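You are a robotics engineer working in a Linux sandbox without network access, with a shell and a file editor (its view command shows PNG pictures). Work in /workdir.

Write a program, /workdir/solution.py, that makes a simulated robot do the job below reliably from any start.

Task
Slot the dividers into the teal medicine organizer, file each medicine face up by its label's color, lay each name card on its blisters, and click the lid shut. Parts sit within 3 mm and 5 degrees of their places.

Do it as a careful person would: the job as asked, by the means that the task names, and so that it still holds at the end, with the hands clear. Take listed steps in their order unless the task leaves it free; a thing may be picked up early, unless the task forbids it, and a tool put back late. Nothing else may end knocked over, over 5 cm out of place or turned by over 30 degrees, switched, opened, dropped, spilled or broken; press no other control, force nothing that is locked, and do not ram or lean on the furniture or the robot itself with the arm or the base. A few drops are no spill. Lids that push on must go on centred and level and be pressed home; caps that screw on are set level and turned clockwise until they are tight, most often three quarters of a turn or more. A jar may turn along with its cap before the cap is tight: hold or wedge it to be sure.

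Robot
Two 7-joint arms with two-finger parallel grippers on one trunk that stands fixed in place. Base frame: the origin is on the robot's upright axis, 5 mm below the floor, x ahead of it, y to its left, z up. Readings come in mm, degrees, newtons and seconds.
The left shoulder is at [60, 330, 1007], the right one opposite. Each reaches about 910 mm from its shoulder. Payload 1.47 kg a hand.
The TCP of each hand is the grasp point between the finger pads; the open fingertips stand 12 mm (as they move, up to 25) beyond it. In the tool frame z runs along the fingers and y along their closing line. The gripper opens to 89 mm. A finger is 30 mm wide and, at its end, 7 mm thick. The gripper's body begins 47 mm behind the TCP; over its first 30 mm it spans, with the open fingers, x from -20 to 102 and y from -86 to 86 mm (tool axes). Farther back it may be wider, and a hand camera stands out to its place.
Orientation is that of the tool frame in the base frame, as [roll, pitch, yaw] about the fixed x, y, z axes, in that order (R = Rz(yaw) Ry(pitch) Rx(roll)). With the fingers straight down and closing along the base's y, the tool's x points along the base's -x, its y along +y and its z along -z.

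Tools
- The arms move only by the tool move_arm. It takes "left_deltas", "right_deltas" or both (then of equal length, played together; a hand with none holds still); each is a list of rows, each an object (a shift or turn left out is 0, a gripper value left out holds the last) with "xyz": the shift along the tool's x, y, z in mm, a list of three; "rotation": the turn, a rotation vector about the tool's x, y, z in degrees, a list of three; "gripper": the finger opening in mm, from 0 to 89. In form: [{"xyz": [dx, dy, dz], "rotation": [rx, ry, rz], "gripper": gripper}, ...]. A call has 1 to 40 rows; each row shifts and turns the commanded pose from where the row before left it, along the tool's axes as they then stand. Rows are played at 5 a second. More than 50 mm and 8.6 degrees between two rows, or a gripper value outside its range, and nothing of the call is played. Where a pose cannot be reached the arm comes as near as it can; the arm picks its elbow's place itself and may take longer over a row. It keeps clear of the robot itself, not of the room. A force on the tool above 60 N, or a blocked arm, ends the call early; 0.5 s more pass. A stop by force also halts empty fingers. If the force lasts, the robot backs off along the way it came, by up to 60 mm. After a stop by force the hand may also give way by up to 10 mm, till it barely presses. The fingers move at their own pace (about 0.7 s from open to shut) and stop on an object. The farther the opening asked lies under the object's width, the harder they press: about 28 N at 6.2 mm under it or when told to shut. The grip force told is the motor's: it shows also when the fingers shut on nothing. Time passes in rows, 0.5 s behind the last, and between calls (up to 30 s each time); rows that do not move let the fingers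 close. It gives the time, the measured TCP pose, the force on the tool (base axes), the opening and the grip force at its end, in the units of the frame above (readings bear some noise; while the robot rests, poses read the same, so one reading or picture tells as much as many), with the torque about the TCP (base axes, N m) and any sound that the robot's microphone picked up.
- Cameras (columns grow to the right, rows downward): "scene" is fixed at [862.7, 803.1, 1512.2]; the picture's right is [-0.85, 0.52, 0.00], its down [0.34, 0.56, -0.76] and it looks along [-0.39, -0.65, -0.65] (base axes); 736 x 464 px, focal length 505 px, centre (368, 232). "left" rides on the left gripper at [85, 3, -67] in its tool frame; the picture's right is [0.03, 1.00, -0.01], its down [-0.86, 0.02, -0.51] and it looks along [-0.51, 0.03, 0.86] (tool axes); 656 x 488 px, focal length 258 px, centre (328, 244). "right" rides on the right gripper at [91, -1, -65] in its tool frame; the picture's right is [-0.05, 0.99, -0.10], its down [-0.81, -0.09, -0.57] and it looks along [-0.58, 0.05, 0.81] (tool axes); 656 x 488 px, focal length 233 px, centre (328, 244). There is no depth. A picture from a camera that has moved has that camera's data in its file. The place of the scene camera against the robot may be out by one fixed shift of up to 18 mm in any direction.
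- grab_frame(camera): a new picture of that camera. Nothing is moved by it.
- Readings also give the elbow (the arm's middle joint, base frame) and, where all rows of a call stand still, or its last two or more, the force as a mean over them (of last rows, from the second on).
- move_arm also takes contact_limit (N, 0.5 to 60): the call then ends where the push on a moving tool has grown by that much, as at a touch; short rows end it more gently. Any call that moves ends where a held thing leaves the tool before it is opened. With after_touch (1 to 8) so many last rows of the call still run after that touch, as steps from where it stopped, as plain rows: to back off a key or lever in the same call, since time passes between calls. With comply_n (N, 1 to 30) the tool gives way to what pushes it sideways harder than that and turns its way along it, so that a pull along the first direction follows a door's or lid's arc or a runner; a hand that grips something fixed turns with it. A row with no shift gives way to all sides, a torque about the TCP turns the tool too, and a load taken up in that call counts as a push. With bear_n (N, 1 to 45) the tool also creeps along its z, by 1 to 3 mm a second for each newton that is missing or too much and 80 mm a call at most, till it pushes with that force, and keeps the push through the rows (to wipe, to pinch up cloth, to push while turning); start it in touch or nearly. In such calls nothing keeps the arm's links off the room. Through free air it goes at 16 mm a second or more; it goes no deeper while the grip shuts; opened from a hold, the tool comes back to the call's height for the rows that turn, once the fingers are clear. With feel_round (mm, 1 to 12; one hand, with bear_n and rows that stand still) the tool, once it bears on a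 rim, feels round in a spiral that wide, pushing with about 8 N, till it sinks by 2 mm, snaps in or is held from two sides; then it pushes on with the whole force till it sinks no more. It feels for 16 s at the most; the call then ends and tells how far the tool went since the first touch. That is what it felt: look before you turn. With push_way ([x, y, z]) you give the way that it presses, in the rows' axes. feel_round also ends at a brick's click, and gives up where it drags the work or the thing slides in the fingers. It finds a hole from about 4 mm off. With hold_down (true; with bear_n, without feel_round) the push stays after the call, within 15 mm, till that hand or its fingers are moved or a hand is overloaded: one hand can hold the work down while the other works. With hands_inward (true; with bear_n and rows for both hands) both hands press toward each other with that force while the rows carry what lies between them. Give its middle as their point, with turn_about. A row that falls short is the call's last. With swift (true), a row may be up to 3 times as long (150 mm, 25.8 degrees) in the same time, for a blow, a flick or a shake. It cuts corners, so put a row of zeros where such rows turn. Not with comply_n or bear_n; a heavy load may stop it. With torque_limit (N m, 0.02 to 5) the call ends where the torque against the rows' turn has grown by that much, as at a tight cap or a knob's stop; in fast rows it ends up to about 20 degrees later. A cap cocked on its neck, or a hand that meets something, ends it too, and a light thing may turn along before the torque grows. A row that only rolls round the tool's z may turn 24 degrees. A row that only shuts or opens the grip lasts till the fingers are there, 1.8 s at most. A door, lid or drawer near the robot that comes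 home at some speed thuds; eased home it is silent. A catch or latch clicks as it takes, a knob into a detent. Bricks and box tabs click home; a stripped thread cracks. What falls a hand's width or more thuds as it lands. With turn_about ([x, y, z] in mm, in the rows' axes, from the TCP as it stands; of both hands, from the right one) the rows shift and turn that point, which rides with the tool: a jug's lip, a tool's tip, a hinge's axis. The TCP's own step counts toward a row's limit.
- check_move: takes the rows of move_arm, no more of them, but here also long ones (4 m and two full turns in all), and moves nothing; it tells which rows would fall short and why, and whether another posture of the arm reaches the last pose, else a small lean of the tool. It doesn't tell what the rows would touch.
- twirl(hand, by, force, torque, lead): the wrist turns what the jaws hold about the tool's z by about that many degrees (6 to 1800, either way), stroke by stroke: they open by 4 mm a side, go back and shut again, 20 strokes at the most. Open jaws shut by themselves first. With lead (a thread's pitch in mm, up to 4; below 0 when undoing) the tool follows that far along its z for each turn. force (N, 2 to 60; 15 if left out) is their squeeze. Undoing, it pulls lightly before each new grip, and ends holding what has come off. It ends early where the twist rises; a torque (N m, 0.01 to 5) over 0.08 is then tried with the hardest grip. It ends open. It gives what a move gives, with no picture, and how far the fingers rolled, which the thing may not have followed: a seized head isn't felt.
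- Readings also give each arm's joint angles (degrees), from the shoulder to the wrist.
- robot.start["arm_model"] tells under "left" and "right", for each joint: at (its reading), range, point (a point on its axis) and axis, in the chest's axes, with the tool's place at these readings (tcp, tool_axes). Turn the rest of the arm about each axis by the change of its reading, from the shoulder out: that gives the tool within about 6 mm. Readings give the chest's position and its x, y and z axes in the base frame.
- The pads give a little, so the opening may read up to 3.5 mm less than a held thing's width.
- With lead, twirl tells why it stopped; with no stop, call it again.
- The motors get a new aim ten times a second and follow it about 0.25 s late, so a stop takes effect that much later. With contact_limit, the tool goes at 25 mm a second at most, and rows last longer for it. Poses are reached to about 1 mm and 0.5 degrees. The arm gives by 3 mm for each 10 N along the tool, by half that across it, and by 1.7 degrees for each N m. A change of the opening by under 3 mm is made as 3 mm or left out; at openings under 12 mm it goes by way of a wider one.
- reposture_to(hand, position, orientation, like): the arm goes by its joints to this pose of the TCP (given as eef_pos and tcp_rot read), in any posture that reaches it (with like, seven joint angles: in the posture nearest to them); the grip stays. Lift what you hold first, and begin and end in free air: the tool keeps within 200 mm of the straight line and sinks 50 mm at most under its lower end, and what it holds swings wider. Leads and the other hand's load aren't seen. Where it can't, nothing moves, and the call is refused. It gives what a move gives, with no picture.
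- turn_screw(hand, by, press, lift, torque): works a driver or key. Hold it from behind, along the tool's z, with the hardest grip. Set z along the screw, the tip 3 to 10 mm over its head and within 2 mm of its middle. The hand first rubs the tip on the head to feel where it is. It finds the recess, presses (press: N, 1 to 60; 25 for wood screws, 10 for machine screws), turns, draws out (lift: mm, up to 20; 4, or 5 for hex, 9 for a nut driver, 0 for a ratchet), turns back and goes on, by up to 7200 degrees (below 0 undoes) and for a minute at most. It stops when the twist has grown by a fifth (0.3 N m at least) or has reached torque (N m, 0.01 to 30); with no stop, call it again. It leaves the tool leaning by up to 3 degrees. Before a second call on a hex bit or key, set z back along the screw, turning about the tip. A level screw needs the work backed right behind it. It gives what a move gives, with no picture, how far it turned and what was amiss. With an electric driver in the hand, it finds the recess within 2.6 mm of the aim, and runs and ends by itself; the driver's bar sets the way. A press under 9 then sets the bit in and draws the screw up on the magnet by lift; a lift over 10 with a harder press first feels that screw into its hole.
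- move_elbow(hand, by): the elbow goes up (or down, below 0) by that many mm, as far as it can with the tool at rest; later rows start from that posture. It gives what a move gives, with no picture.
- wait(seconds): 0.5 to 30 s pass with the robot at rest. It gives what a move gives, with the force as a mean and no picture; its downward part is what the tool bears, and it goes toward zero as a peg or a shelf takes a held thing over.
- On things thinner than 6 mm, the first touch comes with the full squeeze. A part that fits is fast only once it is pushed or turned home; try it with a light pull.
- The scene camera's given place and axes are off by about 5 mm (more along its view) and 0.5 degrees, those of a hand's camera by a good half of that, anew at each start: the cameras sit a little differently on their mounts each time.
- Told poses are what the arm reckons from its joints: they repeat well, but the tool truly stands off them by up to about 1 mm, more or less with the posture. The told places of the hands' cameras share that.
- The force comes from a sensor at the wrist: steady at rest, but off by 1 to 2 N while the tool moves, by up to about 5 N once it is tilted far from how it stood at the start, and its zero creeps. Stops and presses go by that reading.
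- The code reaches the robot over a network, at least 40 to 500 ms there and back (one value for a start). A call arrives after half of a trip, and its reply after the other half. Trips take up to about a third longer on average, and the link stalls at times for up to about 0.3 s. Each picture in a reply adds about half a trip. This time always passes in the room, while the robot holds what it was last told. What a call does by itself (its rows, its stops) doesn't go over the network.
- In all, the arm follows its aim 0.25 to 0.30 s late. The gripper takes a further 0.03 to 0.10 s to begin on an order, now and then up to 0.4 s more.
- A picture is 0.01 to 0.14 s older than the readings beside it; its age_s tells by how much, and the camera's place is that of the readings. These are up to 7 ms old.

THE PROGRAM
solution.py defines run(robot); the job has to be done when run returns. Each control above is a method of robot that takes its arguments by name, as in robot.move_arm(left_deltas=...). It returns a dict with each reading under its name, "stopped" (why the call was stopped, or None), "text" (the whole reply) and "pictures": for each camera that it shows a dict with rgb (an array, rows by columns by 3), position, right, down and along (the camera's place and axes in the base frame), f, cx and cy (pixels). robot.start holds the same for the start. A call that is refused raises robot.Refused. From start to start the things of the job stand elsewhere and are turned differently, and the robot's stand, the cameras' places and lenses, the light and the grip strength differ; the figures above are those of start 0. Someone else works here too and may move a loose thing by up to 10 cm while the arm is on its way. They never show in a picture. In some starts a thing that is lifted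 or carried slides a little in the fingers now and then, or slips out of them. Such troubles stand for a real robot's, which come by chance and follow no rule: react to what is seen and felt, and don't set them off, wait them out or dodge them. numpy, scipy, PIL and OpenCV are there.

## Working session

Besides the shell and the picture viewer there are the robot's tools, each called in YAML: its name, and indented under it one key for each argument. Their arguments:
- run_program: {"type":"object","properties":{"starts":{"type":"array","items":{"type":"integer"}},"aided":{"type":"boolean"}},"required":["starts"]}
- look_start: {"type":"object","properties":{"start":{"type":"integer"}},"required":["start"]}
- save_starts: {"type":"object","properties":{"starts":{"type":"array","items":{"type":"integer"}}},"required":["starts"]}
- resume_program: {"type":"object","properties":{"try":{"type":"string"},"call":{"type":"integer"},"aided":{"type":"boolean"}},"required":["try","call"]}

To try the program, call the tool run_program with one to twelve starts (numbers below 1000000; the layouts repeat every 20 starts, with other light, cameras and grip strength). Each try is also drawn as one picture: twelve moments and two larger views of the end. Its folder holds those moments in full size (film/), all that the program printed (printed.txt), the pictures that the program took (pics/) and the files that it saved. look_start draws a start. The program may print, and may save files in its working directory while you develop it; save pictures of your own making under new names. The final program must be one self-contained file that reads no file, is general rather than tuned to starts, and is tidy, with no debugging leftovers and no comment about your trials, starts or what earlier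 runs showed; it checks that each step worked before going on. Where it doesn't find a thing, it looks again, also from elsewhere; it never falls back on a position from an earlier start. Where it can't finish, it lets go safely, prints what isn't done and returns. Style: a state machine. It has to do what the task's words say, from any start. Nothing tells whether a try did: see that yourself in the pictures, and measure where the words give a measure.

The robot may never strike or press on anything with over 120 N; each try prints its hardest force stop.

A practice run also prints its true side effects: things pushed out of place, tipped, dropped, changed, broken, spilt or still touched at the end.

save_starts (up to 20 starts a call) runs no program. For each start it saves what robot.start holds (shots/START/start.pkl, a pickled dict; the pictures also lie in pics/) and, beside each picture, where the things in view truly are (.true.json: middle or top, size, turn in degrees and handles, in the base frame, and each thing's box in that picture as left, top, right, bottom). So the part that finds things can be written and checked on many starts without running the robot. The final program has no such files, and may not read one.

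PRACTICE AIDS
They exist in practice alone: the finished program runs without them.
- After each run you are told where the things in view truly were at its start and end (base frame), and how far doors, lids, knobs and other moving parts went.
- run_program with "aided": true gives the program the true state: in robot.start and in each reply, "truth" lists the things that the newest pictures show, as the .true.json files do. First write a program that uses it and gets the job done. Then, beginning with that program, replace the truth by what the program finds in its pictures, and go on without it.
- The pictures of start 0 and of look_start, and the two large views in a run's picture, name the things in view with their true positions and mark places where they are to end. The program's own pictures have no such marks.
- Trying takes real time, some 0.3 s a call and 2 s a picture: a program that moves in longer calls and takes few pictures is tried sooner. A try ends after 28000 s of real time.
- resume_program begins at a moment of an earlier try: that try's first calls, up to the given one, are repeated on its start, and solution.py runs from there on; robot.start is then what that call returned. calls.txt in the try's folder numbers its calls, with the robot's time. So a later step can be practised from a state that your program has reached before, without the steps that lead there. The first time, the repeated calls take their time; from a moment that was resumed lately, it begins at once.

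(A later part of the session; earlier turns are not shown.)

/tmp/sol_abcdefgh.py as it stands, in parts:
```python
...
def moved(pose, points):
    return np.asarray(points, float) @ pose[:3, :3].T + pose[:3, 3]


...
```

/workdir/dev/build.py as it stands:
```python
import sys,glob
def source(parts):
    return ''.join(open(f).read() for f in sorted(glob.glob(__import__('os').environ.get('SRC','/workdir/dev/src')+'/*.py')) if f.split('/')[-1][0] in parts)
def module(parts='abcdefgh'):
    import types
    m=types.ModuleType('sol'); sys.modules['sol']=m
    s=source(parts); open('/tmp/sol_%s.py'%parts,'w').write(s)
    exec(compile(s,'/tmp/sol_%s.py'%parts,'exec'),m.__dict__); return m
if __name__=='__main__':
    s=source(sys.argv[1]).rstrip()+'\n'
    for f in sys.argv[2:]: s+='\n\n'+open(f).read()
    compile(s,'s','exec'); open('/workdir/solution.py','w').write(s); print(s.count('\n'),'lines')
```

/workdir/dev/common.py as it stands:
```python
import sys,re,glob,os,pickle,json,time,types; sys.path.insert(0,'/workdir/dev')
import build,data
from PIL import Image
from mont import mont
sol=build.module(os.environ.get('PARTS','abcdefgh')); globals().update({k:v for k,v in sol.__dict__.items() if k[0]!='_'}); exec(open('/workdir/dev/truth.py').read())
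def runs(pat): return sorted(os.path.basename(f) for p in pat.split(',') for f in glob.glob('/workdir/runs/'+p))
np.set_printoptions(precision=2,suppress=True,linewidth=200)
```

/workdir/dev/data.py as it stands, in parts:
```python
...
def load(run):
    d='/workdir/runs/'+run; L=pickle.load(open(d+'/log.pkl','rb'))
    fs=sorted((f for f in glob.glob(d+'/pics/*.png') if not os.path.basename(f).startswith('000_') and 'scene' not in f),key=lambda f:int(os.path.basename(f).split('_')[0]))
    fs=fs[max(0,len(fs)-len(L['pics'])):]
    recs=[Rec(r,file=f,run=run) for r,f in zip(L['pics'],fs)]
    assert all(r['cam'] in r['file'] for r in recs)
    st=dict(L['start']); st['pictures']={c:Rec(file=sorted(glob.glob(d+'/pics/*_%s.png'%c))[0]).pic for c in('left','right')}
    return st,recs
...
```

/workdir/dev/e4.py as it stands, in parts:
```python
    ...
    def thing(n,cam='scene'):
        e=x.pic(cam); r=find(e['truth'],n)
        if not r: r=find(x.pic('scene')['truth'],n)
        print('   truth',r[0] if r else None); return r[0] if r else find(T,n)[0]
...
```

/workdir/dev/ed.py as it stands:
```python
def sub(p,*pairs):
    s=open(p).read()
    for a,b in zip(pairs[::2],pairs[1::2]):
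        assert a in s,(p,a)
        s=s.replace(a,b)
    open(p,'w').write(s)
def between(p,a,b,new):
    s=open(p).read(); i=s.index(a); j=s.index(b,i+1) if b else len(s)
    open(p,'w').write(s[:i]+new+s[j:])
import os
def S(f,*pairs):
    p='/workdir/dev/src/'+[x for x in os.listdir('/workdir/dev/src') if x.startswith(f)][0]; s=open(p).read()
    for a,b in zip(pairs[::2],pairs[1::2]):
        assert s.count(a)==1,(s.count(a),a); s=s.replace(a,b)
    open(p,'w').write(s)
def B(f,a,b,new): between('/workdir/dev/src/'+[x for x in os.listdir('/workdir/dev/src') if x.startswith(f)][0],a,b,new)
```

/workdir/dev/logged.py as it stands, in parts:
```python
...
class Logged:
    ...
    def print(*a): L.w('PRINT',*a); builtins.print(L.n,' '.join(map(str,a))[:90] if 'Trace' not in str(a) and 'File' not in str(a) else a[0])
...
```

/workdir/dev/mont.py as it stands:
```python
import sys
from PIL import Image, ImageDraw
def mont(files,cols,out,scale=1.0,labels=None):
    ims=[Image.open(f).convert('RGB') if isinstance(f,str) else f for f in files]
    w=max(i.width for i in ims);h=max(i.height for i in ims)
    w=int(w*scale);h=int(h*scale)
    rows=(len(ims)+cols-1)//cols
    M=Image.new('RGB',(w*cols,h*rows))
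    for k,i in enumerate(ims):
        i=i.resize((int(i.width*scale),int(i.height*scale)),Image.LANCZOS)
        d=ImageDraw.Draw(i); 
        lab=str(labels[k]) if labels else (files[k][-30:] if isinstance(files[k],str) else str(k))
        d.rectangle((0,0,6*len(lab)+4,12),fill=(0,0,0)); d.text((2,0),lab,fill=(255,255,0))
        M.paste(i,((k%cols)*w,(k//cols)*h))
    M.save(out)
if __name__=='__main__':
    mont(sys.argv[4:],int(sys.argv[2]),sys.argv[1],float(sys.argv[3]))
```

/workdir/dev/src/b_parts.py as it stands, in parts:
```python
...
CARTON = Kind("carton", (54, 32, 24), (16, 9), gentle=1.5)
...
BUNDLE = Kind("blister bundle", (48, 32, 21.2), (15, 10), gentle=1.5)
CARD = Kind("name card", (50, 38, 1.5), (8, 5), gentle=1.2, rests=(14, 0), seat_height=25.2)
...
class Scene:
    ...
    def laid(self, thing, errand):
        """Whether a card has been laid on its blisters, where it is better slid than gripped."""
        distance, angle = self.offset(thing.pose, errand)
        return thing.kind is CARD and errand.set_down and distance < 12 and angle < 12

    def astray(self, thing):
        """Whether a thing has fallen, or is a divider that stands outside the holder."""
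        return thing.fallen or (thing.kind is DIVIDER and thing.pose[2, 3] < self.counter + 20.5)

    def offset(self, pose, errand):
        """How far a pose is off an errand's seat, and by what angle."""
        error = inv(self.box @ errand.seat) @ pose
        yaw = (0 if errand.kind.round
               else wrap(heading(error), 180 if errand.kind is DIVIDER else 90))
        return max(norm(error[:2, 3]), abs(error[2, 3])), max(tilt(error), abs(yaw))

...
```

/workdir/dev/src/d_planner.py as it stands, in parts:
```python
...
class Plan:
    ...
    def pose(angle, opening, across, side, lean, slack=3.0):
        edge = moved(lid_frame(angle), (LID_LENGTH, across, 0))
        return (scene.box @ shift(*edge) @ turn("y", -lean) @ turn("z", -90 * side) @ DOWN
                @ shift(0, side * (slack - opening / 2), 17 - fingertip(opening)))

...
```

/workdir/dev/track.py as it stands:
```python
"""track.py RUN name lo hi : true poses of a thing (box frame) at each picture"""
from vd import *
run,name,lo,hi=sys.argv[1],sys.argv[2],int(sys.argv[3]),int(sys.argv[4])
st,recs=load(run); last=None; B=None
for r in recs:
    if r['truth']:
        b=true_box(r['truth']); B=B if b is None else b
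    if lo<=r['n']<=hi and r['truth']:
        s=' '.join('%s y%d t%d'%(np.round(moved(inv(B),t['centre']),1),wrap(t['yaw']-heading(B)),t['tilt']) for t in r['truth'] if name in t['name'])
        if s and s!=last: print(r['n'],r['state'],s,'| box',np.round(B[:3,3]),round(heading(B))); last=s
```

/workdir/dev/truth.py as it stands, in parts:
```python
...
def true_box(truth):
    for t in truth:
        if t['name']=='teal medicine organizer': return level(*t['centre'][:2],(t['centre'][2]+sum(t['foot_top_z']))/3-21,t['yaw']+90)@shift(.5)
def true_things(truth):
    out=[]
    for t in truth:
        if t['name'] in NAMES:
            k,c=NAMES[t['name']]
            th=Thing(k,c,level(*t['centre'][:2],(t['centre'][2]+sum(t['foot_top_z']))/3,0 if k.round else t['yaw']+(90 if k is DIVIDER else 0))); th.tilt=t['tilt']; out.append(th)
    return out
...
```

```bash
cd /workdir; cd dev && cat > t_cdrag.py <<'EOF'
from vd import *
import glob,os
CN={'blue':'cramp','green':'gas relief','pink':'allergy'}
for d in sorted(glob.glob('/workdir/runs/'+sys.argv[1]+'*')):
    run=os.path.basename(d); st,recs=load(run)
    for i,(kn,col,seat,_) in enumerate(recs[-1]['errands']):
        if kn!='name card': continue
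        rs=[r for r in recs if r['errand']==i and r['state']=='check' and r['truth'] and true_box(r['truth']) is not None]
        out=[]
        for r in rs[1::2]:
            B=true_box(r['truth'])
            f=lambda n:' '.join('%4.1f %4.1f'%tuple((moved(inv(B),t['centre'])-seat[:3,3])[:2]) for t in r['truth'] if n in t['name']) or '   -    -'
            out.append('card %s bundle %s'%(f(CN[col]),f(col+' blister')))
        print(run[-3:],col[:4].ljust(4),' -> '.join(out))
EOF
python3 t_cdrag.py 037; grep -h "CHK name" ../runs/037_*/log.txt | awk '{printf "%s ", $7}'; echo; ./F 037_start447 238 250
```

```text
446 blue card  1.1  5.4 bundle  0.1  0.1 -> card -1.0  0.9 bundle  0.1  0.1
446 gree card  0.9  3.3 bundle  1.3  1.4 -> card -0.5  0.0 bundle  1.3  1.4
446 pink card -0.5 -3.0 bundle  1.1 -0.7 -> card -0.1  0.1 bundle  1.1 -0.7
447 blue card  0.6  5.3 bundle  1.1  0.3 -> card -0.9  0.1 bundle  1.1  0.3
447 gree card  0.4 -3.8 bundle  0.1 -0.8 -> card -0.0  0.2 bundle  0.1 -0.8
447 pink card  0.4  4.3 bundle  0.9  0.3 -> card -0.0 -0.8 bundle  0.9  0.3
455 blue card  0.5  5.7 bundle  0.4  0.6 -> card  1.4  0.4 bundle  0.4  0.6
455 gree card -1.0  3.5 bundle  1.3 -0.1 -> card -0.7  0.3 bundle  1.3 -0.1
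455 pink card -0.5 -3.4 bundle -0.0 -1.4 -> card -0.8 -0.2 bundle -0.0 -1.4
462 blue card  0.4  2.5 bundle  1.2  0.4 -> card  1.1 -0.6 bundle  1.1 -0.6
462 gree card  0.7  6.4 bundle  0.9 -0.7 -> card -0.0  0.4 bundle  0.9 -0.7
462 pink card -0.7 -3.7 bundle -0.1  1.3 -> card -0.1  1.3 bundle -0.1  1.3
4.8 1.3 3.8 0.4 3.4 1.4 4.4 0.8 4.5 0.9 3.7 0.1 4.8 0.9 4.0 1.4 3.0 0.5 2.5 0.8 3.8 0.5 5.9 0.6 
BOX 0.95 533 moved 0.2 E [0.3 -0.2 0.6] 0.0
CHK name card 0.59 2 off 4.4 0.2 E [0. -0.3 0.5] -0.2
PRINT check: the pink name card is off its place
-- drag
239 r n10 308.5 -148.7 933.3 | 179.8 0.0 144.1 | F 0.4 0.6 0.8 | g 0.0 o 0.0 14.2
240 r n12 308.9 -149.4 879.3 | 179.9 0.0 144.0 | F 0.3 0.9 1.0 | g o 0.0 14.0 cont=3
241 r n11 308.8 -149.1 870.5 | -179.8 -0.1 144.1 | F 0.4 0.9 1.5 | g o 0.0 14.0 cont=3 STOP
242 r n5 309.2 -148.8 870.4 | -179.8 -0.1 144.1 | F 0.2 0.8 1.6 | g o 0.0 13.8 cont=3 STOP
243 r n4 308.3 -153.5 870.2 | -179.8 -0.1 144.0 | F 0.5 0.9 3.8 | g o 0.0 15.9 bear=3
244 r n6 308.5 -154.0 931.8 | -179.8 -0.1 144.0 | F 0.7 0.7 0.9 | g o 0.0 14.4
246 r n3 315.1 -220.9 956.4 | -179.8 -0.2 144.5 | F 0.3 0.8 0.8 | g o 0.0 13.8
BOX 0.95 647 moved 0.4 E [0.2 0.2 0.8] 0.0
CHK name card 0.67 2 off 0.8 0.3 E [-0.2 0 0.7] 0.3
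-- approach blue name card cost 19 lean 0
248 r n10 381.8 -484.0 938.2 | 179.9 -0.1 81.2 | F 0.2 1.2 0.8 | g 56.0 o 56.4 0.0
250 r n3 438.6 -446.6 913.4 | 179.9 0.0 81.2 | F 0.2 0.7 0.7 | g 56.0 o 56.4 0.1
```

```bash
cd /workdir/dev && ./F 037_start446 179 188; python3 track.py 037_start446 tub 170 215; ./F 036_start455 268 277;  python3 track.py 036_start455 carton 260 305; ./F 036_start455 187 194
```

```text
179 l n32 714.7 318.9 949.4 | -180 -0.1 -140.5 | F -0.2 0.1 0.3 | g 56.0 o 55.6 0.0
181 l n3 710.3 251.4 923.1 | -179.9 0.0 -140.8 | F 0.0 0.5 0.0 | g 56.0 o 55.6 0.1
FIT tub 0.79 2 off 259.1 0.0 E [0.7 0.8 -0.3] 0.0
183 l n12 714.2 252.2 867.8 | -179.9 0.0 -140.8 | F 0.0 0.6 -0.1 | g o 55.6 0.1 cont=4
184 l n2 713.1 251.7 860.1 | 179.6 0.1 -140.3 | F -0.2 0.2 0.4 | g o 55.6 0.1 cont=3
185 l n2 713.1 251.7 860.1 | 179.6 0.1 -140.3 | F -0.3 0.2 0.5 | g 36.0 o 35.6 0.1
186 l n2 713.1 251.7 860.1 | 179.6 0.1 -140.3 | F -0.3 0.2 0.4 | g 56.0 o 55.6 0.1
PRINT grasp: the fingers missed the purple tub
-- let_go
187 l n13 713.6 251.6 922.2 | 179.6 0.1 -140.3 | F -0.3 0.6 0.0 | g o 55.6 0.1 cont=12
-- search
188 l n14 299.0 540.8 1079.9 | -179.9 -0.4 -78.9 | F -0.2 0.2 0.2 | g o 55.6 0.1
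170 carry [112.6 246.1  16. ] y91 t0 | box [555.  31. 822.] -11
191 search [132.5 190.9  16. ] y92 t0 | box [555.  31. 822.] -11
268 l n3 390.2 270.2 851.8 | -179.9 0.0 -140.9 | F -0.3 0.2 -0.5 | g 34.9 30.9 o 30.7 0.0
269 l n3 390.3 270.2 851.8 | -179.9 0.0 -140.9 | F -0.1 0.3 -0.5 | g 34.7 30.7 o 30.4 0.1
270 l n3 390.3 270.2 851.8 | -179.9 0.0 -140.9 | F -0.1 0.2 -0.4 | g 34.5 30.5 o 30.4 0.1
271 l n3 390.2 270.2 851.8 | -179.9 0.0 -140.9 | F -0.1 0.3 -0.2 | g 34.2 30.3 o 30.4 0.1
272 l n3 390.3 270.2 851.8 | -179.9 0.0 -140.9 | F -0.1 0.4 -0.5 | g 34.1 30.1 o 30.4 0.1
273 l n3 390.2 270.2 851.8 | -179.9 0.0 -140.9 | F -0.1 0.2 -0.4 | g 33.9 29.9 o 30.0 0.1
274 l n3 390.2 270.2 851.8 | -179.9 0.0 -140.9 | F -0.2 0.2 -0.4 | g 33.7 29.7 o 29.0 0.0
275 l n2 390.2 270.2 851.8 | -179.9 0.0 -140.9 | F -0.2 0.1 -0.3 | g 50.0 o 50.2 0.0
PRINT grasp: the fingers missed the red carton
-- let_go
276 l n13 389.6 270.3 913.2 | -179.9 0.0 -140.9 | F -0.5 0.5 -0.4 | g o 50.2 0.0 cont=12
-- search
277 l n6 368.3 70.1 967.3 | 179.8 0.1 -109.9 | F -0.5 0.7 0.1 | g 89.0 o 88.8 0.2
260 approach [ 43.9 170.5  12. ] y-152 t0 | box [383.  93. 818.] 12
278 search [-13.5 160.2  12. ] y-151 t0 | box [383.  93. 818.] 12
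BOX 0.96 740 moved 0.4 E [0.2 -0.6 0.2] 0.5
CHK blister bundle 0.95 2 off 3.6 0.2 E [-0.9 -0.5 0.1] -0.7
PRINT check: the green blister bundle is off its place
-- approach green blister bundle cost 30 lean 0
188 l n2 407.0 50.4 940.7 | -179.9 -0.4 102.3 | F -0.2 -0.1 -0.1 | g 39.0 o 38.9 0.0
190 l n3 348.1 83.1 915.9 | 179.7 0.3 102.3 | F 0.1 0.3 -0.3 | g 39.0 o 38.9 0.1
BOX 0.97 745 moved 0.1 E [0.2 -0.6 0.1] 0.5
FIT blister bundle 0.92 2 off 3.6 0.4 E [-1. -0.4 0.1] -0.8
192 l n12 349.9 82.3 875.3 | 179.8 -0.3 102.3 | F 0.1 -0.3 1.6 | g o 38.9 0.1 cont=4 STOP
193 l n6 349.6 82.6 875.4 | 179.9 0.0 102.3 | F -0.5 -0.3 1.1 | g o 38.9 0.1 cont=4 STOP
PRINT grasp: the hand met something on its way to the green blister bundle
-- let_go
194 l n13 349.4 82.7 937.4 | -180 0.0 102.3 | F -0.4 0.3 0.0 | g o 38.9 0.1 cont=12
-- search
```

```bash
cd /workdir/dev && python3 - <<'EOF'
from ed import *
B('b_',"    def laid(self, thing, errand):","    def astray(self, thing):",'''    def nearly_seated(self, thing, errand):
        """Whether a flat-topped thing was set down squarely and needs only a little sliding."""
        distance, angle = self.offset(thing.pose, errand)
        return (errand.set_down and distance < 12 and angle < 4
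                and thing.kind in (CARTON, BUNDLE, CARD))

''')
S('h_',"""            if scene.laid(self.thing, self.errand):""","""            if scene.nearly_seated(self.thing, self.errand) and self.errand.tries % 4:""")
EOF
cat resume.py; python3 resume.py 036_start459 75 SEARCH; grep -n "^ *7[4-6] " ../runs/036_start459/calls.txt | cut -c1-100
```

```text
# resume.py RUN CALL STATE [extra.py ..] : builds solution.py that continues RUN after CALL (nothing held)
import sys,subprocess,pickle,base64,os; sys.path.insert(0,'/workdir/dev')
run,n,state=sys.argv[1],int(sys.argv[2]),sys.argv[3]
L=pickle.load(open('/workdir/runs/%s/log.pkl'%run,'rb')); r=next(p for p in L['pics'] if p['n']>n)
MO=pickle.load(open('/workdir/tmp/mounts2.pkl','rb'))
eyes=r.get('eyes') or {h:MO[run,h][:2] for h in('left','right')}
d=base64.b64encode(pickle.dumps(dict(r,eyes=eyes,truth=None))).decode()
open('/workdir/tmp/resume_data.py','w').write('''
import pickle,base64
def RESUME(job):
    r=pickle.loads(base64.b64decode(%r)); K={k.name:k for k in(DIVIDER,CARTON,TUB,POT,BUNDLE,CARD,HOLDER)}; s=job.scene
    for a,e in job.eyes.items():
        e.mount,e.gains=r['eyes'][a.name]
    job.arm=min(job.arms,key=lambda a:a.pose[2,3])
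    s.box,s.lid=r['box'],r['lid']; s.labels={c:(ROWS[i],COLUMNS[k]) for c,(i,k) in TRUE_CELLS.items()}; s.errands=list_errands(s.labels)
    for e,q in zip(s.errands,r['errands']): e.done=e.set_down=q[3]
    s.things=[Thing(K[k],c,p) for k,c,p in r['things']]
    job.locate=lambda:State[%r]
'''%(d,state))
subprocess.run(['python3','/workdir/dev/build.py','abcdefgh','/workdir/dev/truth.py','/workdir/tmp/resume_data.py',*sys.argv[4:],'/workdir/dev/logged.py'])
2304 lines
74:74 141.1 s move_arm
75:75 144.2 s move_arm
76:76 149.1 s move_arm
```

resume_program:
  try: "036_start459"
  call: 75
  aided: true

```text
start 459: the program ran to its end; ended at 949 s after 418 calls; force stops 0; side effects: none; picture: runs/038_start459/film.png
truly, at the start (base frame, mm): teal medicine organizer middle [436.0, 56.0, 847.0], turned -90.0 degrees; white divider middle [431.0, -143.0, 849.0], turned 81.0 degrees; white divider middle [426.0, -175.0, 849.0], turned 81.0 degrees; white divider middle [421.0, -207.0, 849.0], turned 81.0 degrees; white divider middle [416.0, -238.0, 849.0], turned 81.0 degrees; cold and cough carton middle [378.0, 314.0, 838.0], turned -82.0 degrees; antacid tub middle [516.0, 337.0, 842.0], turned -6.0 degrees; lip gel pot middle [526.0, 269.0, 838.0], turned -85.0 degrees; blue blister bundle middle [416.0, 465.0, 836.0], turned 81.0 degrees; cramp relief card middle [610.0, -257.0, 839.0], turned -76.0 degrees; green blister bundle middle [603.0, 422.0, 836.0], turned -109.0 degrees; gas relief card middle [567.0, -87.0, 839.0], turned -76.0 degrees; pink blister bundle middle [389.0, 232.0, 836.0], turned -173.0 degrees; allergy relief card middle [588.0, -172.0, 839.0], turned -76.0 degrees; teal medicine organizer lid middle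 [556.0, 56.0, 937.0], turned to 122.0 degrees (shut 0.0, open 122.0); divider holder middle [424.0, -191.0, 833.0], turned -99.0 degrees
truly, at the end (base frame, mm): teal medicine organizer middle [441.0, 57.0, 847.0], turned -89.0 degrees; white divider middle [405.0, 19.0, 848.0], turned 90.0 degrees; white divider middle [479.0, 20.0, 848.0], turned 90.0 degrees; white divider middle [478.0, 95.0, 848.0], turned 91.0 degrees; white divider middle [404.0, 94.0, 848.0], turned 91.0 degrees; cold and cough carton middle [477.0, 132.0, 842.0], turned -89.0 degrees; antacid tub middle [479.0, 57.0, 846.0], turned -11.0 degrees; lip gel pot middle [479.0, -18.0, 842.0], turned -92.0 degrees; blue blister bundle middle [404.0, 132.0, 840.0], turned 91.0 degrees; cramp relief card middle [403.0, 131.0, 851.0], turned -90.0 degrees; green blister bundle middle [406.0, 58.0, 840.0], turned -89.0 degrees; gas relief card middle [405.0, 58.0, 851.0], turned -89.0 degrees; pink blister bundle middle [406.0, -18.0, 840.0], turned -90.0 degrees; allergy relief card middle [405.0, -18.0, 851.0], turned -90.0 degrees; softgel blister middle [633.0, -531.0, 829.0], turned -9.0 degrees; divider holder middle [424.0, -192.0, 833.0], turned -99.0 degrees
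truly, parts that move: teal medicine organizer lid turns from 0 (shut) to 122 (open) degrees: 122 at the start, -0 to 122 on the way, -0 at the end; scale tare button slides from 0 (shut) to 2 (open) mm: -0 at the start, -0 to -0 on the way, -0 at the end; next name key slides from 0 (shut) to 2 (open) mm: -0 at the start, -0 to -0 on the way, -0 at the end; left drawer slides from 0 (shut) to 340 (open) mm: 0 at the start, 0 to 0 on the way, 0 at the end; print key slides from 0 (shut) to 2 (open) mm: -0 at the start, -0 to -0 on the way, -0 at the end; thermometer key slides from 0 (shut) to 1 (open) mm: -0 at the start, -0 to -0 on the way, -0 at the end; printer power key slides from 0 (shut) to 2 (open) mm: -0 at the start, -0 to -0 on the way, -0 at the end
85 check: the white divider is off its place
99 grasp: the fingers missed the white divider
277 check: the purple tub is off its place
372 check: the green name card is off its place
415 The organizer is filled and shut.
END n13 grb 2.0 grn 1.6 pin 1.5 yaw 1 tilt 0
```

```bash
cd /workdir/dev; ./F 038_start459 76 100 | grep -v BOX | head -50; python3 track.py 038_start459 divider 20 140 | cut -c1-30,80-140 | head
```

```text
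-- drag
77 l n5 404.3 37.5 919.3 | -180 0.3 -179.9 | F -0.5 0.0 0.2 | g 0.0 o 0.0 19.7
78 l n12 404.6 37.8 864.0 | -179.8 -0.5 -179.8 | F -0.2 -0.8 -0.1 | g o 0.0 19.1 cont=3
79 l n11 404.6 37.7 855.7 | 179.8 -0.1 -179.8 | F -0.1 -0.3 0.5 | g o 0.0 18.0 cont=3 STOP
80 l n5 404.9 37.4 855.7 | 179.8 -0.2 -179.8 | F -0.4 -0.1 0.5 | g o 0.0 17.6 cont=3 STOP
81 l n9 397.1 23.4 855.5 | -179.7 0.0 -154.6 | F 0.0 0.2 2.9 | g o 0.0 18.5 bear=3
82 l n6 397.1 22.9 917.1 | -179.7 0.0 -154.6 | F -0.9 -0.2 0.0 | g o 0.0 18.6
84 l n15 397.4 23.3 942.1 | -179.9 0.0 -59.7 | F -0.5 -0.2 0.3 | g o 0.0 18.6
PRINT check: the white divider is off its place
-- approach white divider cost 45 lean 0
86 l n14 300.0 539.8 1087.2 | -179.9 0.2 23.8 | F -0.3 -0.3 -0.1 | g o 0.0 19.0
87 reposture_to {'hand': 'left', 'position': [299.8, 540.1, 1085.0068286543424], 'orientation': None
88 r n30 399.3 26.1 935.1 | 180 -0.2 -95.5 | F 0.2 0.1 -0.2 | g 79.0 o 78.8 0.0
90 r n15 398.8 24.6 910.9 | -179.7 0.1 -0.2 | F 0.3 0.3 -0.3 | g 79.0 o 78.8 0.1
FIT divider 0.57 89 off 68.4 90.0 E [-0.5 1.6 -0.2] -1.7
92 r n11 400.5 23.8 857.9 | 179.6 -0.1 -1.6 | F 0.2 0.6 0.0 | g o 78.8 0.0 cont=4
93 r n9 401.3 24.6 845.6 | -179.8 0.1 -2.1 | F 0.0 0.1 0.8 | g o 79.2 0.3 cont=3 STOP
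94 r n3 400.7 24.9 845.6 | -179.9 0.0 -1.7 | F 0.1 0.3 0.5 | g o 79.2 0.1 cont=3 STOP
95 r n2 400.9 24.9 849.4 | -179.9 -0.3 -1.8 | F 0.5 0.6 3.0 | g 72.0 o 72.4 0.7
96 r n5 400.9 25.4 849.7 | -180 -0.2 -1.8 | F 0.6 1.0 -0.7 | g o 72.8 2.8 cont=3 STOP
97 r n5 400.9 25.3 849.8 | -179.9 -0.4 -1.9 | F -0.4 -0.1 1.9 | g o 71.9 0.2 cont=3 STOP
98 r n2 401.1 24.5 851.5 | -179.8 0.0 -1.5 | F 0.8 -0.1 2.4 | g 65.0 o 64.9 0.2
99 r n2 400.4 25.1 850.3 | -179.8 0.0 -1.5 | F 0.1 0.5 0.1 | g 79.0 o 78.8 0.1
PRINT grasp: the fingers missed the white divider
-- let_go
100 r n13 401.0 24.3 911.7 | -179.8 0.0 -1.5 | F 0.3 0.6 -0.2 | g o 78.8 0.1 cont=12
-- search
20 search [  -6.5 -199.    23.2. ] y90 t0 [-32.5 -16.    5. ] y-180 t90 | box [438.  55. 82
41 search [  -6.5 -199.    23.2. ] y90 t0 [-32.5 -16.    5. ] y-180 t90 [ -13.5 -247.     7
45 search [  -6.5 -199.    23.2. ] y90 t0 [-32.5 -16.    5. ] y-180 t90 | box [438.  55. 82
47 search [  -6.5 -199.    23.2. ] y90 t0 [-32.5 -16.    5. ] y-180 t90 [ -13.5 -247.     7
49 search [  -6.5 -199.    23.2. ] y90 t0 [-32.5 -16.    5. ] y-180 t90 | box [438.  55. 82
51 search [  -6.5 -199.    23.2. ] y90 t0 [-32.5 -16.    5. ] y-180 t90 [ -13.5 -247.     7
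53 search [  -6.5 -199.    23.2. ] y90 t0 [-32.5 -16.    5. ] y-180 t90 | box [438.  55. 82
55 search [  -6.5 -199.    23.2. ] y90 t0 [-32.5 -16.    5. ] y-180 t90 [ -13.5 -247.     7
59 search [  -6.5 -199.    23.2. ] y90 t0 [-32.5 -16.    5. ] y-180 t90 | box [438.  55. 82
61 search [  -6.5 -199.    23.2. ] y90 t0 [-32.5 -16.    5. ] y-180 t90 [ -13.5 -247.     7
```

```bash
cd /workdir/dev && cat > t_bias.py <<'EOF'
from vd import *
import glob,os,collections
D=collections.defaultdict(list)
for pat in sys.argv[1:]:
  for d in sorted(glob.glob('/workdir/runs/'+pat+'*')):
    try: recs=pickle.load(open(d+'/log.pkl','rb'))['pics']
    except Exception: continue
    S=collections.defaultdict(list)
    for r in recs:
        B=true_box(r['truth']) if r['truth'] else None
        if B is None: continue
        for i,(kn,col,seat,done) in enumerate(r['errands']):
            if done:
                for t in true_things(r['truth']):
                    o=(moved(inv(B),t.pose[:3,3])-seat[:3,3])
                    if t.kind.name==kn and t.colour==col and norm(o)<6: S[i,kn,col].append(tuple(o))
    for (i,kn,col),v in S.items(): D[kn,col].append(np.mean(list(set(v)),axis=0))
for k,v in D.items(): print(k,len(v),np.round(np.mean(v,0),2),np.round(np.std(v,0),2),'max %.1f'%norm(np.array(v)[:,:2],axis=1).max())
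EOF
python3 t_bias.py 026 027 028 031 035 036 037
```

```text
('divider', 'white') 157 [ 0.11  0.07 -0.  ] [0.36 0.39 0.03] max 1.4
('pot', 'yellow') 38 [0.21 0.15 0.03] [0.85 0.76 0.43] max 2.5
('blister bundle', 'blue') 37 [ 0.13  0.12 -0.05] [0.71 0.87 0.15] max 3.3
('tub', 'purple') 38 [ 0.   -0.04 -0.  ] [0.52 0.7  0.02] max 1.5
('blister bundle', 'pink') 37 [ 0.36  0.08 -0.04] [0.64 0.78 0.16] max 2.6
('blister bundle', 'green') 37 [ 0.2   0.07 -0.05] [0.63 0.78 0.16] max 2.2
('carton', 'red') 32 [-0.01 -0.13  0.  ] [0.6  0.79 0.  ] max 2.1
('name card', 'blue') 20 [-0.05 -0.16 -0.03] [0.74 0.85 0.18] max 2.0
('name card', 'pink') 17 [ 0.12  0.39 -0.03] [0.68 0.66 0.18] max 1.9
('name card', 'green') 15 [ 0.17  0.39 -0.02] [0.64 0.83 0.18] max 1.9
```

```bash
cd /workdir/dev && python3 track.py 036_start441 pot 100 620 | cut -c1-90; grep -n -- "^-- drag\|^-- approach\|PRINT\|CHK\|FIT\|^-- search\|^-- hand\|^-- insp" ../runs/036_start441/log.txt | sed -n '13,80p' | sed 's/^[0-9]*://; s/PRINT //; s/  */ /g; s/-- approach/A/; s/blister bundle/bb/' | grep -v "bb\|carton\|tub\|card" | cut -c1-70 | tr '\n' ';'
```

```text
101 check [-41.5 315.   12. ] y22 t0 | box [536. 139. 829.] 0
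115 search [-46.5 319.   12. ] y22 t0 | box [536. 139. 829.] 0
153 search [ 12.5 209.   20. ] y62 t62 | box [536. 139. 829.] 0
258 carry [ 10.5 210.   20. ] y62 t62 | box [538. 138. 829.] 0
481 carry [  8.5 224.   18. ] y0 t90 | box [538. 138. 829.] 0
597 carry [ 36.5 -75.   78. ] y26 t2 | box [538. 138. 829.] 0
600 place [ 37.5 -75.   17. ] y26 t2 | box [538. 138. 829.] 0
603 check [ 37.5 -75.   16. ] y27 t0 | box [538. 138. 829.] 0
A yellow pot cost 6 lean 0; FIT pot 0.56 2 off 397.9 0.0 E [-1. -0.3 0.2] -0.0;grasp: the yellow pot slipped out of the fingers;-- search ;A yellow pot cost 6 lean 0; FIT pot 0.56 2 off 402.4 0.0 E [-0.5 -0.4 0.1] 0.0;carry: the yellow pot slipped out of the fingers;-- search ;A yellow pot cost 9 lean 0; FIT pot None; FIT pot None;approach: the yellow pot is not where it was;-- search ;A yellow pot cost 9 lean 0; FIT pot None; FIT pot None;approach: the yellow pot is not where it was;-- search ;choose: no yellow pot is seen where a hand can take it;-- search ;A yellow pot cost 39 lean 25; FIT pot 0.55 84 off 298.7 90.0 E [-0.6 -1. -0.6] -0.0;-- hand_over ; CHK pot 0.48 2 off 0.3 0.0 E [-1. 0.1 -0.1] 0.0;-- inspect ;-- inspect ;-- inspect ;-- inspect ;-- inspect ;-- search ;
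```

```bash
cd /workdir && cat dev/src/f_finding.py dev/src/g_fallen.py
```

```text
# --------------------------------------------------------------------------
# What things look like, and finding them
# --------------------------------------------------------------------------

SIGHT = 450.0       # beyond this from the camera the small things are too small to tell


def finger_model(opening):
    """The edges of the open fingers that the hand's own camera sees against the room."""
    model = []
    for side in (-1, 1):
        front = shift(15, side * (opening / 2 + 5), 3.5) @ turn("y", 90)
        pad = shift(-1.2, side * opening / 2, -2) @ turn("z", -90 * side) @ turn("y", 90)
        model += [Patch("black", front, (15, 5), spacing=0.8, sides=(2, 2 - side)),
                  Patch("black", pad, (26, 26), spacing=2, sides=(2, 2 + side))]
    return Model(model)


def organizer_model(scene):
    """The outline but for the hinge's side, and the labels; with the lid down, the outline."""
    if scene.lid < 60:
        return Model([Patch("teal", shift(z=RIM + 3), (154, 234, RIM + 1))])
    model = [Patch("teal", shift(z=RIM - 0.5), (149.2, 229, 40.8), spacing=5, sides=(1, 2, 3))]
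    model += [Patch("white", shift(x + 13.5, y, FLOOR), (33, 60), spacing=5)
              for x in ROWS for y in COLUMNS]
    for colour, (x, y) in scene.labels.items():
        model += [Patch(colour, shift(x - 11.5, y, FLOOR), (17, 60), spacing=5),
                  Patch(colour, shift(x + 35, y, 29.8) @ turn("y", -90), (16, 60), spacing=5)]
    return Model(model, scene.contents())


def lid_model():
    rims = (80, -116.5, (140, 2)), (80, 116.5, (140, 2)), (154, 0, (2, 220))
    return Model([Patch("teal line", shift(x, y, -2) @ turn("x", face), size, spacing=6)
                  for x, y, size in rims for face in (0, 180)])


def thing_model(kind, colour):
    top = shift(z=kind.size[2] / 2)
    if kind is BUNDLE:
        pill = Patch(colour, level(0, 0, 7.7, 1.5), (9, 9), round=True)
        return Model([pill.repeated((-16, 0, 16), (-8, 8))])
    if kind is DIVIDER:
        faces = [(top, 69, (0, 2))] + [
            (turn("z", side) @ shift(34.5, 0, 2.5) @ turn("y", 90), 31, (0,)) for side in (0, 180)]
        return Model([Patch("white line", frame, (length, 2), spacing=spacing, sides=sides)
                      for frame, length, ends in faces
                      for spacing, sides in ((2.5, (1, 3)), (0.5, ends))])
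    if kind is CARD:
        return Model([Patch(colour, top, kind.size)])
    size = np.subtract(kind.size, 1.8 * kind.round)
    return Model([Patch(colour, top, size, kind.round), Patch(ANY, top, size[:2], kind.round)])


def blobs(mask, gap):
    """The pixels of a mask's areas, largest first; gaps of some pixels don't part them."""
    groups = cv2.connectedComponents(cv2.dilate(np.uint8(mask), disc(gap)))[1] * mask
    sizes = np.bincount(groups.ravel())[1:]
    return [np.argwhere(groups == i + 1)[:, ::-1] for i in np.argsort(-sizes)[:12] if sizes[i] > 60]


def strokes(view):
    """The ends of the thin white lines in a picture."""
    mask = np.uint8(view.tint("white line") > 0.4)
    lines = cv2.HoughLinesP(mask, 1, np.pi / 180, 25, minLineLength=25, maxLineGap=2)
    return [] if lines is None else list(lines.reshape(-1, 2, 2))


def footprint(view, pixels, height):
    """The level pose, length and width of the rectangle round pixels that lie at a height."""
    (x, y), (a, b), angle = cv2.minAreaRect(np.float32(view.lift(pixels, height)[:, :2]))
    return level(x, y, height, angle + 90 * (a < b)), max(a, b), min(a, b)


def find_organizer(view):
    """The organizer's pose from one picture; its size there tells how far below it stands."""
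    model, best = organizer_model(Scene()), Fit(None, 0, 0)
    teal = binary_fill_holes(binary_closing(view.tint("teal") > 0.5, disc(5)))
    for pixels in blobs(binary_opening(teal, disc(11)), 1)[:2]:
        drop = 100 * 245 / footprint(view, pixels, view.camera[2, 3] - 100)[1]
        for side in (-90, 90):
            guesses = [footprint(view, pixels, view.camera[2, 3] - drop * scale)[0]
                       @ level(0, 0, -RIM / 2, side + angle)
                       for scale in (0.84, 0.92, 1, 1.08) for angle in (-7, 0, 7)]
            pose = search([view], model, guesses, 30, 6)
            fit = refine([view], model, pose, rise=60, reaches=(10, 7, 4, 2.5))
            if fit.share > 0.6 and fit.count > max(best.count, 120):
                best = fit
    return best


def fit_organizer(views, scene):
    """The organizer's pose, looked for ever farther from where it was."""
    model = organizer_model(scene)
    fits = []
    for span, step, angles in ((9, 3, (0,)), (30, 5, (-6, 0, 6)), (120, 6, range(-30, 31, 6))):
        pose = search(views, model, [scene.box @ turn("z", a) for a in angles], span, step)
        fits.append(refine(views, model, pose, rise=2.0 * (scene.lid > 60)))
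        if fits[-1].share > 0.75 and fits[-1].count > 100:
            break
    return max(fits, key=lambda fit: fit.share * fit.count)


def has_stayed(view, scene):
    """Whether the organizer is still where it was, for all that one view tells."""
    model = organizer_model(scene)
    blind = sum(outline.shape[1] for _, outline in model.outlines(view, scene.box)) < 40
    fit = refine([view], model, scene.box)
    return blind or (fit.share > 0.3 and apart(fit.pose, scene.box) < 5)


def lid_angle(views, box):
    angles, model = np.arange(80, 150, 1.0), lid_model()
    ratings = [contrast(views, model, box @ lid_frame(angle), 4)[0] for angle in angles]
    return angles[np.convolve(ratings, (1, 2, 1), "same").argmax()]


def read_labels(view, box):
    """Each colour's compartment, by the floor labels; None if one of them is not plain."""
    cells = list(itertools.product(ROWS, COLUMNS))
    bands = moved(box, [[(x - 7 + a, y + b, FLOOR) for a in spread(5, 1) for b in spread(40, 2)]
                        for x, y in cells])
    match = np.array([sample(view.tint(colour), view.project(bands)).mean(axis=1)
                      for colour in MEDICINES])
    colours, places = linear_sum_assignment(-match)
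    if match[colours, places].min() > 0.4:
        return {colour: cells[place] for colour, place in zip(MEDICINES, places)}
    return None


def fit_thing(views, kind, colour, guesses, span=8, sweep=12):
    """The best fit for a thing within span mm and sweep degrees of any of the guesses."""
    model = thing_model(kind, colour)
    step, angle = (1.5, 2.5) if kind is DIVIDER else (2.5, 7.5)
    angles = [0] if kind.round else spread(2 * sweep + angle, angle)
    guesses = [guess @ turn("z", angle) for guess in guesses for angle in angles]
    return refine(views, model, search(views, model, guesses, span, step), reaches=(6, 4, 2.5))


def sightings(view, kind, colour, height):
    """Poses at which one picture seems to show a thing whose middle is at a height."""
    guesses = []
    for pixels in strokes(view) if kind is DIVIDER else blobs(view.tint(colour) > 0.5, 11):
        pose, length, width = footprint(view, pixels, height + kind.size[2] / 2 * (kind is DIVIDER))
        pose[2, 3] = height
        if (0.55 < length / kind.size[0] < 3 and width > 0.4 * kind.size[1] - 1
                and apart(pose, view.camera) < SIGHT
                and not any(apart(pose, other) < 6 for other in guesses)):
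            guesses.append(pose)
            span = max(10, abs(length - kind.size[0]) / 2)
            fit = fit_thing([view], kind, colour, [pose], span, 3 if kind is DIVIDER else 90)
            if fit.share > 0.4:
                yield fit.pose


def slid(views, pose, leans):
    """A divider's pose, moved along its top edge and leaned about it to where it shows best."""
    patches, steps = thing_model(DIVIDER, "white").patches, np.arange(-25, 25.1, 0.5)
    model = Model(patches + patches[1:2])
    top = shift(z=DIVIDER.size[2] / 2)
    poses = [level(*(pose @ top)[:3, 3], heading(pose)) @ turn("x", lean) @ inv(top)
             for lean in leans]
    ratings = np.array([
        np.convolve(contrast(views, model, leaning, 1.5, np.outer(steps, leaning[:3, 0])),
                    (1, 2, 3, 2, 1), "same") - 0.03 * tilt(leaning) for leaning in poses])
    lean, step = np.unravel_index(ratings.argmax(), ratings.shape)
    return poses[lean] @ shift(steps[step])


def settle(views, kind, colour, pose, scene):
    """Sets a thing on the rest that its fitted height tells, unless it fits far better tipped."""
    model, inside = thing_model(kind, colour), scene.contains(pose)
    leans = (0,) if inside else (0, -SLOT_PLAY, SLOT_PLAY)
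    if kind is DIVIDER:
        pose = slid(views, pose, leans)
    fit = refine(views, model, pose, rise=15, reaches=(6, 4, 2.5))
    rests = {FLOOR, kind.seat_height} if inside else kind.rests
    gap = min((scene.counter + rest + kind.size[2] / 2 - fit.pose[2, 3] for rest in rests), key=abs)
    ray = fit.pose[:3, 3] - views[0].camera[:3, 3]
    resting = refine(views, model, shift(*ray * gap / ray[2]) @ fit.pose, reaches=(4, 2.5))
    pose = (resting if abs(gap) < 3.5 or resting.share > fit.share - 0.1 else fit).pose
    if kind is DIVIDER:
        return slid(views, pose, leans)
    tipped = refine(views, model, pose, rise=15, lean=30, reaches=(8, 6, 4, 2.5))
    return (tipped.pose if tilt(tipped.pose) > 8 and tipped.share > max(0.7, fit.share + 0.2)
            else pose)


def section(size, margin):
    """Points all over the level section of a block, short of its sides by a margin."""
    return np.array([(x, y, 0) for y in spread(size[1] - 2 * margin, 1.5)
                     for x in spread(size[0] - 2 * margin, 1.5)])


def border(size, margin):
    """Points all round the level section of a block, a margin off its sides."""
    return Patch(ANY, np.eye(4), np.add(size, 2 * margin), spacing=1).points


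def coloured(views, colour, points):
    """How much each point seems to have a colour, in the views that show it."""
    total, weights = np.full(len(points), 0.3 if colour == "blank" else 0.04), 1.0
    for view in views:
        weight = view.shows(points) * (1000 / norm(points - view.camera[:3, 3], axis=1)) ** 2
        total = total + weight * sample(view.tint(colour), view.project(points))
        weights = weights + weight
    return total / weights


def marked(views, kind, colour, pose):
    """How much of its colour the paler half of a thing's top shows; of a carton, how much print."""
    points = moved(pose @ shift(z=kind.size[2] / 2), section(kind.size, 3))
    facing = [view for view in views if unit(moved(inv(pose), view.camera[:3, 3]))[2] > 0.3]
    if kind is CARTON:
        return coloured(facing, "white line", points).mean()
    return min(half.mean() for half in np.array_split(coloured(facing, colour, points), 2))


def fits_there(kind, pose, scene):
    """Whether a thing at that pose would be in none of the organizer's walls."""
    walls = scene.box @ np.array([*ORGANIZER, HINGE @ block((-4, 6), (-115, 115), (-43, 0))])
    return clearance(pose @ kind.block, walls) > -3


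def plausible(views, kind, colour, pose, scene):
    """Whether a thing can be there face up, and is not a wall, a label or part of another thing."""
    inside, local = scene.contains(pose), inv(scene.box) @ pose
    if not fits_there(kind, pose, scene):
        return False
    if kind is DIVIDER:
        return clearance(local, ORGANIZER) > 3 and not (inside and abs(local[1, 0]) > 0.5)
    marking = marked(views, kind, colour, pose)
    if kind not in (BUNDLE, CARD):
        return kind.round or marking > 0.025
    around = moved(pose @ shift(z=kind.size[2] / 2), border(kind.size, 6))
    if not inside and coloured(views, colour, around).mean() > 0.18:
        return False
    return marking < 0.5 if kind is BUNDLE else marking > 0.3 or not inside


def measure(views, thing, scene):
    """A thing's fit in close views, if the last and one more show it about where it was."""
    kind, colour = thing.kind, thing.colour
    pose = settle(views, kind, colour, fit_thing(views, kind, colour, [thing.pose]).pose, scene)
    models = [thing_model(kind, colour)] + [body_model(kind, colour)] * (kind is DIVIDER)
    fits = [[refine([view], model, pose, reaches=(4, 2.5)) for model in models] for view in views]
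    *others, last = (max(fit.share * (apart(fit.pose, pose) < 4) for fit in own) for own in fits)
    worse, better = sorted((max(others), last))
    if kind.round:
        pose[:3, :3] = thing.pose[:3, :3]
    good = 0.6 if kind is DIVIDER else 0.45
    fair = good if kind is DIVIDER and scene.contains(pose) else 0.3
    if worse > fair and better > good and plausible(views, kind, colour, pose, scene):
        return Fit(pose, worse, len(views))
    return None


def nearest(views, pose, count):
    """The views that show a place from nearest by."""
    showing = [view for view in views if view.shows(pose[None, :3, 3])[0]]
    return sorted(showing, key=lambda view: apart(pose, view.camera))[:count]


def find_things(views, kind, colour, scene):
    """Where the views agree on things of that kind and colour, the plainest first."""
    model, fits, things = thing_model(kind, colour), [], []
    for view in views:
        for pose in sightings(view, kind, colour, scene.counter + kind.rests[0] + kind.size[2] / 2):
            near = nearest(views, pose @ shift(z=kind.size[2] / 2), 3)
            if len(near) > 1:
                fits.append(vetted(near, model, settle(near, kind, colour, pose, scene)))
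    share, rating = (0.62, 0.38) if kind is DIVIDER else (0.42, 0.14)
    for fit in sorted(fits, key=lambda fit: -fit.rating):
        if (fit.share > share and fit.rating > rating and fit.count > 50
                and plausible(views, kind, colour, fit.pose, scene)
                and all(apart(fit.pose, thing.pose) > 18 for thing in things)):
            yaw = heading(inv(scene.box) @ fit.pose) + 90
            things.append(Thing(kind, colour, fit.pose @ turn("z", wrap(yaw, 180) - yaw)))
    return things


def find_holder(views, scene):
    """The dividers' holder, under those that stand in it or where it was; None if not seen."""
    dividers = [thing.pose for thing in scene.loose(DIVIDER)]
    guesses = [thing.pose for thing in scene.loose(HOLDER)] + [
        level(*pose[:2, 3], scene.counter + HOLDER.size[2] / 2, heading(pose) + 90) @ shift(slot)
        for pose in dividers if tilt(pose) < 5 for slot in (-48, -16, 16, 48)]
    views = [view.behind([pose @ swollen(DIVIDER.block, 1) for pose in dividers]) for view in views]
    fits = [fit_thing(near, HOLDER, "wood", [guess], sweep=0)
            for guess in guesses if (near := nearest(views, guess, 3))]
    fit = max((fit for fit in fits if fit.share > 0.45), key=lambda fit: fit.share, default=None)
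    return fit and Thing(HOLDER, "wood", fit.pose)


# --------------------------------------------------------------------------
# Things that have fallen and lie any way up
# --------------------------------------------------------------------------

VOXEL = 3.0


@functools.cache
def body_model(kind, colour):
    """What a thing looks like from whichever side."""
    faces = kind.faces
    (top, size), (bottom, _) = faces[:2]
    if kind is BUNDLE:
        pills = [Patch(colour, shift(z=0.5) @ face @ shift(z=-5), (11, 5), slant=0.7)
                 .repeated((-16, 0, 16), (-7, 0, 7)) for face, _ in faces[2:4]]
        return Model([*thing_model(kind, colour).patches, *pills,
                      Patch(FAINT, bottom, size[:2], spacing=1.5)])
    if kind.round:
        return Model([Barrel(colour, top, size - 1.8, round=True)]
                     + [Patch(ANY, face, size[:2] - 1.8, round=True) for face in (top, bottom)])
    if kind is CARD:
        return Model([Patch(colour, top, size), Patch(FAINT, bottom, size)])
    return Model([Patch(FAINT if kind is DIVIDER else colour, face, size)
                  for face, size in faces if min(size[:2]) > 5])


def plates(views, kind, colour, scene):
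    """Poses at which a thing's section fills space that has a colour in all views."""
    face, size = min(kind.faces, key=lambda face: face[1][2])
    grid = moved(scene.box,
                 np.mgrid[-170:200:VOXEL, -450:480:VOXEL, 2:50:VOXEL].transpose(1, 2, 3, 0))
    cloud = np.float32([coloured(views, colour, slab.reshape(-1, 3)) for slab in grid])
    cloud = cloud.reshape(grid.shape[:3])
    samples = section(size, 3), border(size, 1.5)
    bins, options = [spread(29 * VOXEL, VOXEL)[1:] - VOXEL / 2] * 3, []
    tips = [np.eye(4)] + [turn(axis, a) for axis in "xy" * kind.thin
                          for a in range(-75, 91, 15) if a]
    for yaw, tip in itertools.product(range(0, 180, 12), tips):
        axes = turn("z", yaw) @ tip
        inside, outside = (np.histogramdd(moved(axes, s), bins)[0] / len(s) for s in samples)
        ratings = fftconvolve(cloud, np.float32(inside - 0.8 * outside), "same")
        ratings[grid[..., 2] < scene.counter + np.abs(axes[2, :2]) @ size[:2] / 2 + size[2] - 5] = 0
        plan = ratings.max(axis=2)
        bar = plan.max() if kind is DIVIDER else np.maximum(maximum_filter(plan, 15), 0.02)
        options += [(plan[i, j],
                     level(*grid[i, j, ratings[i, j].argmax()], heading(scene.box)) @ axes)
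                    for i, j in np.argwhere(plan >= bar)]
    poses = []
    for _, pose in sorted(options, key=lambda option: -option[0]):
        if sum(apart(pose, other) < 20 for other in poses) < (4 if kind is DIVIDER else 1):
            poses.append(pose @ shift(z=size[2] / 2) @ inv(face))
    return poses[:32]


def fallen_guesses(views, kind, colour, scene):
    """Likely poses of a thing: where its colour or its blank back shows, with any side up."""
    backs = plates(views, kind, "blank", scene) if kind.thin or kind is BUNDLE else []
    spots = plates(views, kind, colour, scene) if kind is not DIVIDER else []
    guesses = [pose @ SIDES[1] @ shift(z=kind.size[2] / 2 * (not kind.thin)) for pose in backs]
    if kind.thin:
        return guesses + spots
    model = Model([patch for patch in body_model(kind, colour).patches if patch.colour == colour])
    if kind is BUNDLE:
        model.patches.append(Patch("blank", SIDES[1] @ shift(z=10.6), (45, 29), spacing=1.5))
    for side in SIDES[:6 if kind is CARTON else 4]:
        height, options = scene.counter + abs(side[2, :3] @ kind.size) / 2, []
        for spot in spots:
            poses = [level(*spot[:2, 3], height + rest, yaw) @ side for yaw in range(0, 180, 12)
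                     for rest in ((FLOOR, RIM) if scene.contains(spot) else (0,))]
            near = nearest(views, spot, 5)
            pose = search(near, model, poses, 20, 2.5)
            options.append((contrast(near, model, pose, 2.5)[0], pose))
        guesses += [pose for _, pose in sorted(options, key=lambda option: -option[0])[:14]]
    return guesses


def squareness(views, pose):
    """How much squarer a divider's corners are at its top than the cut ones at its bottom."""
    sums = np.full((2, 2), 50.0)
    for view in views:
        own = refine([view], body_model(DIVIDER, "white"), pose, rise=6, lean=6,
                     reaches=(3, 2)).pose
        for end, (row, edge) in itertools.product((-1, 1), enumerate((-1, 1))):
            points = moved(own, [(end * (34.5 - inset), 0, edge * (18 - inset))
                                 for inset in (4, 0.7, -1.5)])
            if view.shows(points).all():
                inside, corner, outside = sample(view.rgb, view.project(points))
                step = outside - inside
                sums[row] += (np.array([(corner - inside) @ step, step @ step])
                              / (1 + step @ step / 1600))
    bottom, top = sums[:, 0] / sums[:, 1]
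    return bottom - top


def faced(views, kind, colour, pose):
    """A pose or the same turned over, whichever has the thing's top where the views show it."""
    if kind.round and abs(pose[2, 2]) < 0.7:
        pose = pose @ turn("z", np.degrees(np.arctan2(pose[2, 1], pose[2, 0])))
    if kind is DIVIDER:
        return pose @ SIDES[int(squareness(views, pose) < 0)]
    return max((pose @ side for side in SIDES[:2]), key=lambda p: marked(views, kind, colour, p))


def rested(views, kind, model, pose, scene):
    """A pose laid level and onto what bears it, where it nearly is so."""
    axis = np.abs(pose[2, :3]).argmax()
    if abs(pose[2, axis]) < np.cos(np.radians(6 if kind.thin else 15)):
        return pose
    levelling = spin(np.degrees(np.cross(pose[:3, axis], (0, 0, np.sign(pose[2, axis])))))
    pose = shift(*pose[:3, 3]) @ levelling @ shift(*-pose[:3, 3]) @ pose
    pose = refine(views, model, pose, rise=30, reaches=(4, 2.5)).pose
    rests = (FLOOR, RIM) if scene.contains(pose) else (0, HOLDER.size[2])
    gap = min((scene.counter + rest + kind.size[axis] / 2 - pose[2, 3] for rest in rests), key=abs)
    return refine(views, model, shift(z=gap * (abs(gap) < 4)) @ pose, reaches=(4, 2.5)).pose


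def measure_fallen(views, thing, scene, guessed=False):
    """Fits a fallen thing freely; None unless its outline and its tint bear that out."""
    kind, colour, model = thing.kind, thing.colour, body_model(thing.kind, thing.colour)
    reaches = (5, 4, 2.5) if kind is BUNDLE else (8, 6, 4, 2.5)
    pose = refine(views, model, thing.pose, rise=30, lean=30, reaches=reaches).pose
    pose = rested(views, kind, model, faced(views, kind, colour, pose), scene)
    fit, share = vetted(views, model, pose), refine(views, model, pose, reaches=(2.5,)).share
    face, size = kind.upper_face(pose)
    back_up = kind in (BUNDLE, CARD) and pose[2, 2] < -0.3
    fill = coloured(views, "blank" if back_up or kind is DIVIDER else colour,
                    moved(face @ shift(z=-1 if back_up or kind.thin else -4),
                          section(size, 3))).mean()
    if kind is DIVIDER:
        bar = 0.45 if scene.contains(pose) and not guessed else 0.68    # labels hide its edges
        plain, share = fit.share > bar and fill > 0.5, share * fill ** 2
    elif kind is BUNDLE and not back_up:
        plain = share > 0.36 and 0.025 < fill < 0.4
    else:
        plain = (share > 0.68 and fill > 0.4 if back_up or kind is CARD
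                 else share > 0.48 and fill > 0.15)
    return (replace(fit, rating=share) if plain and fit.count > 60 and fits_there(kind, pose, scene)
            else None)


def with_fallen(views, kind, colour, standing, scene):
    """Things that lie any way up, and those of the standing ones that are not just their parts."""
    screens = [*scene.box @ scene.contents(),
               *(thing.pose @ swollen(DIVIDER.block, 1) for thing in standing if kind is DIVIDER)]
    views = [view.behind(screens) for view in views]
    fits = [measure_fallen(near, Thing(kind, colour, guess), scene, guessed=True)
            for guess in fallen_guesses(views, kind, colour, scene)
            if (near := nearest(views, guess, 5))]
    things = []
    for fit in sorted(filter(None, fits), key=lambda fit: scene.doubts(fit) / 4 - fit.rating):
        if fit.rating > 0.28 and all(apart(fit.pose, thing.pose) > 45 for thing in things):
            things.append(Thing(kind, colour, fit.pose))
    fallen = [thing for thing in things if thing.fallen]
    core, blocks = block((-0.25, 0.25), (-1, 1), (0.45, 0.8)), [thing.block for thing in fallen]
    standing = [thing for thing in standing
                if clearance(thing.block @ core, np.reshape(blocks, (-1, 4, 4))) > 2]
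    return fallen + standing if kind is DIVIDER else standing + things
```

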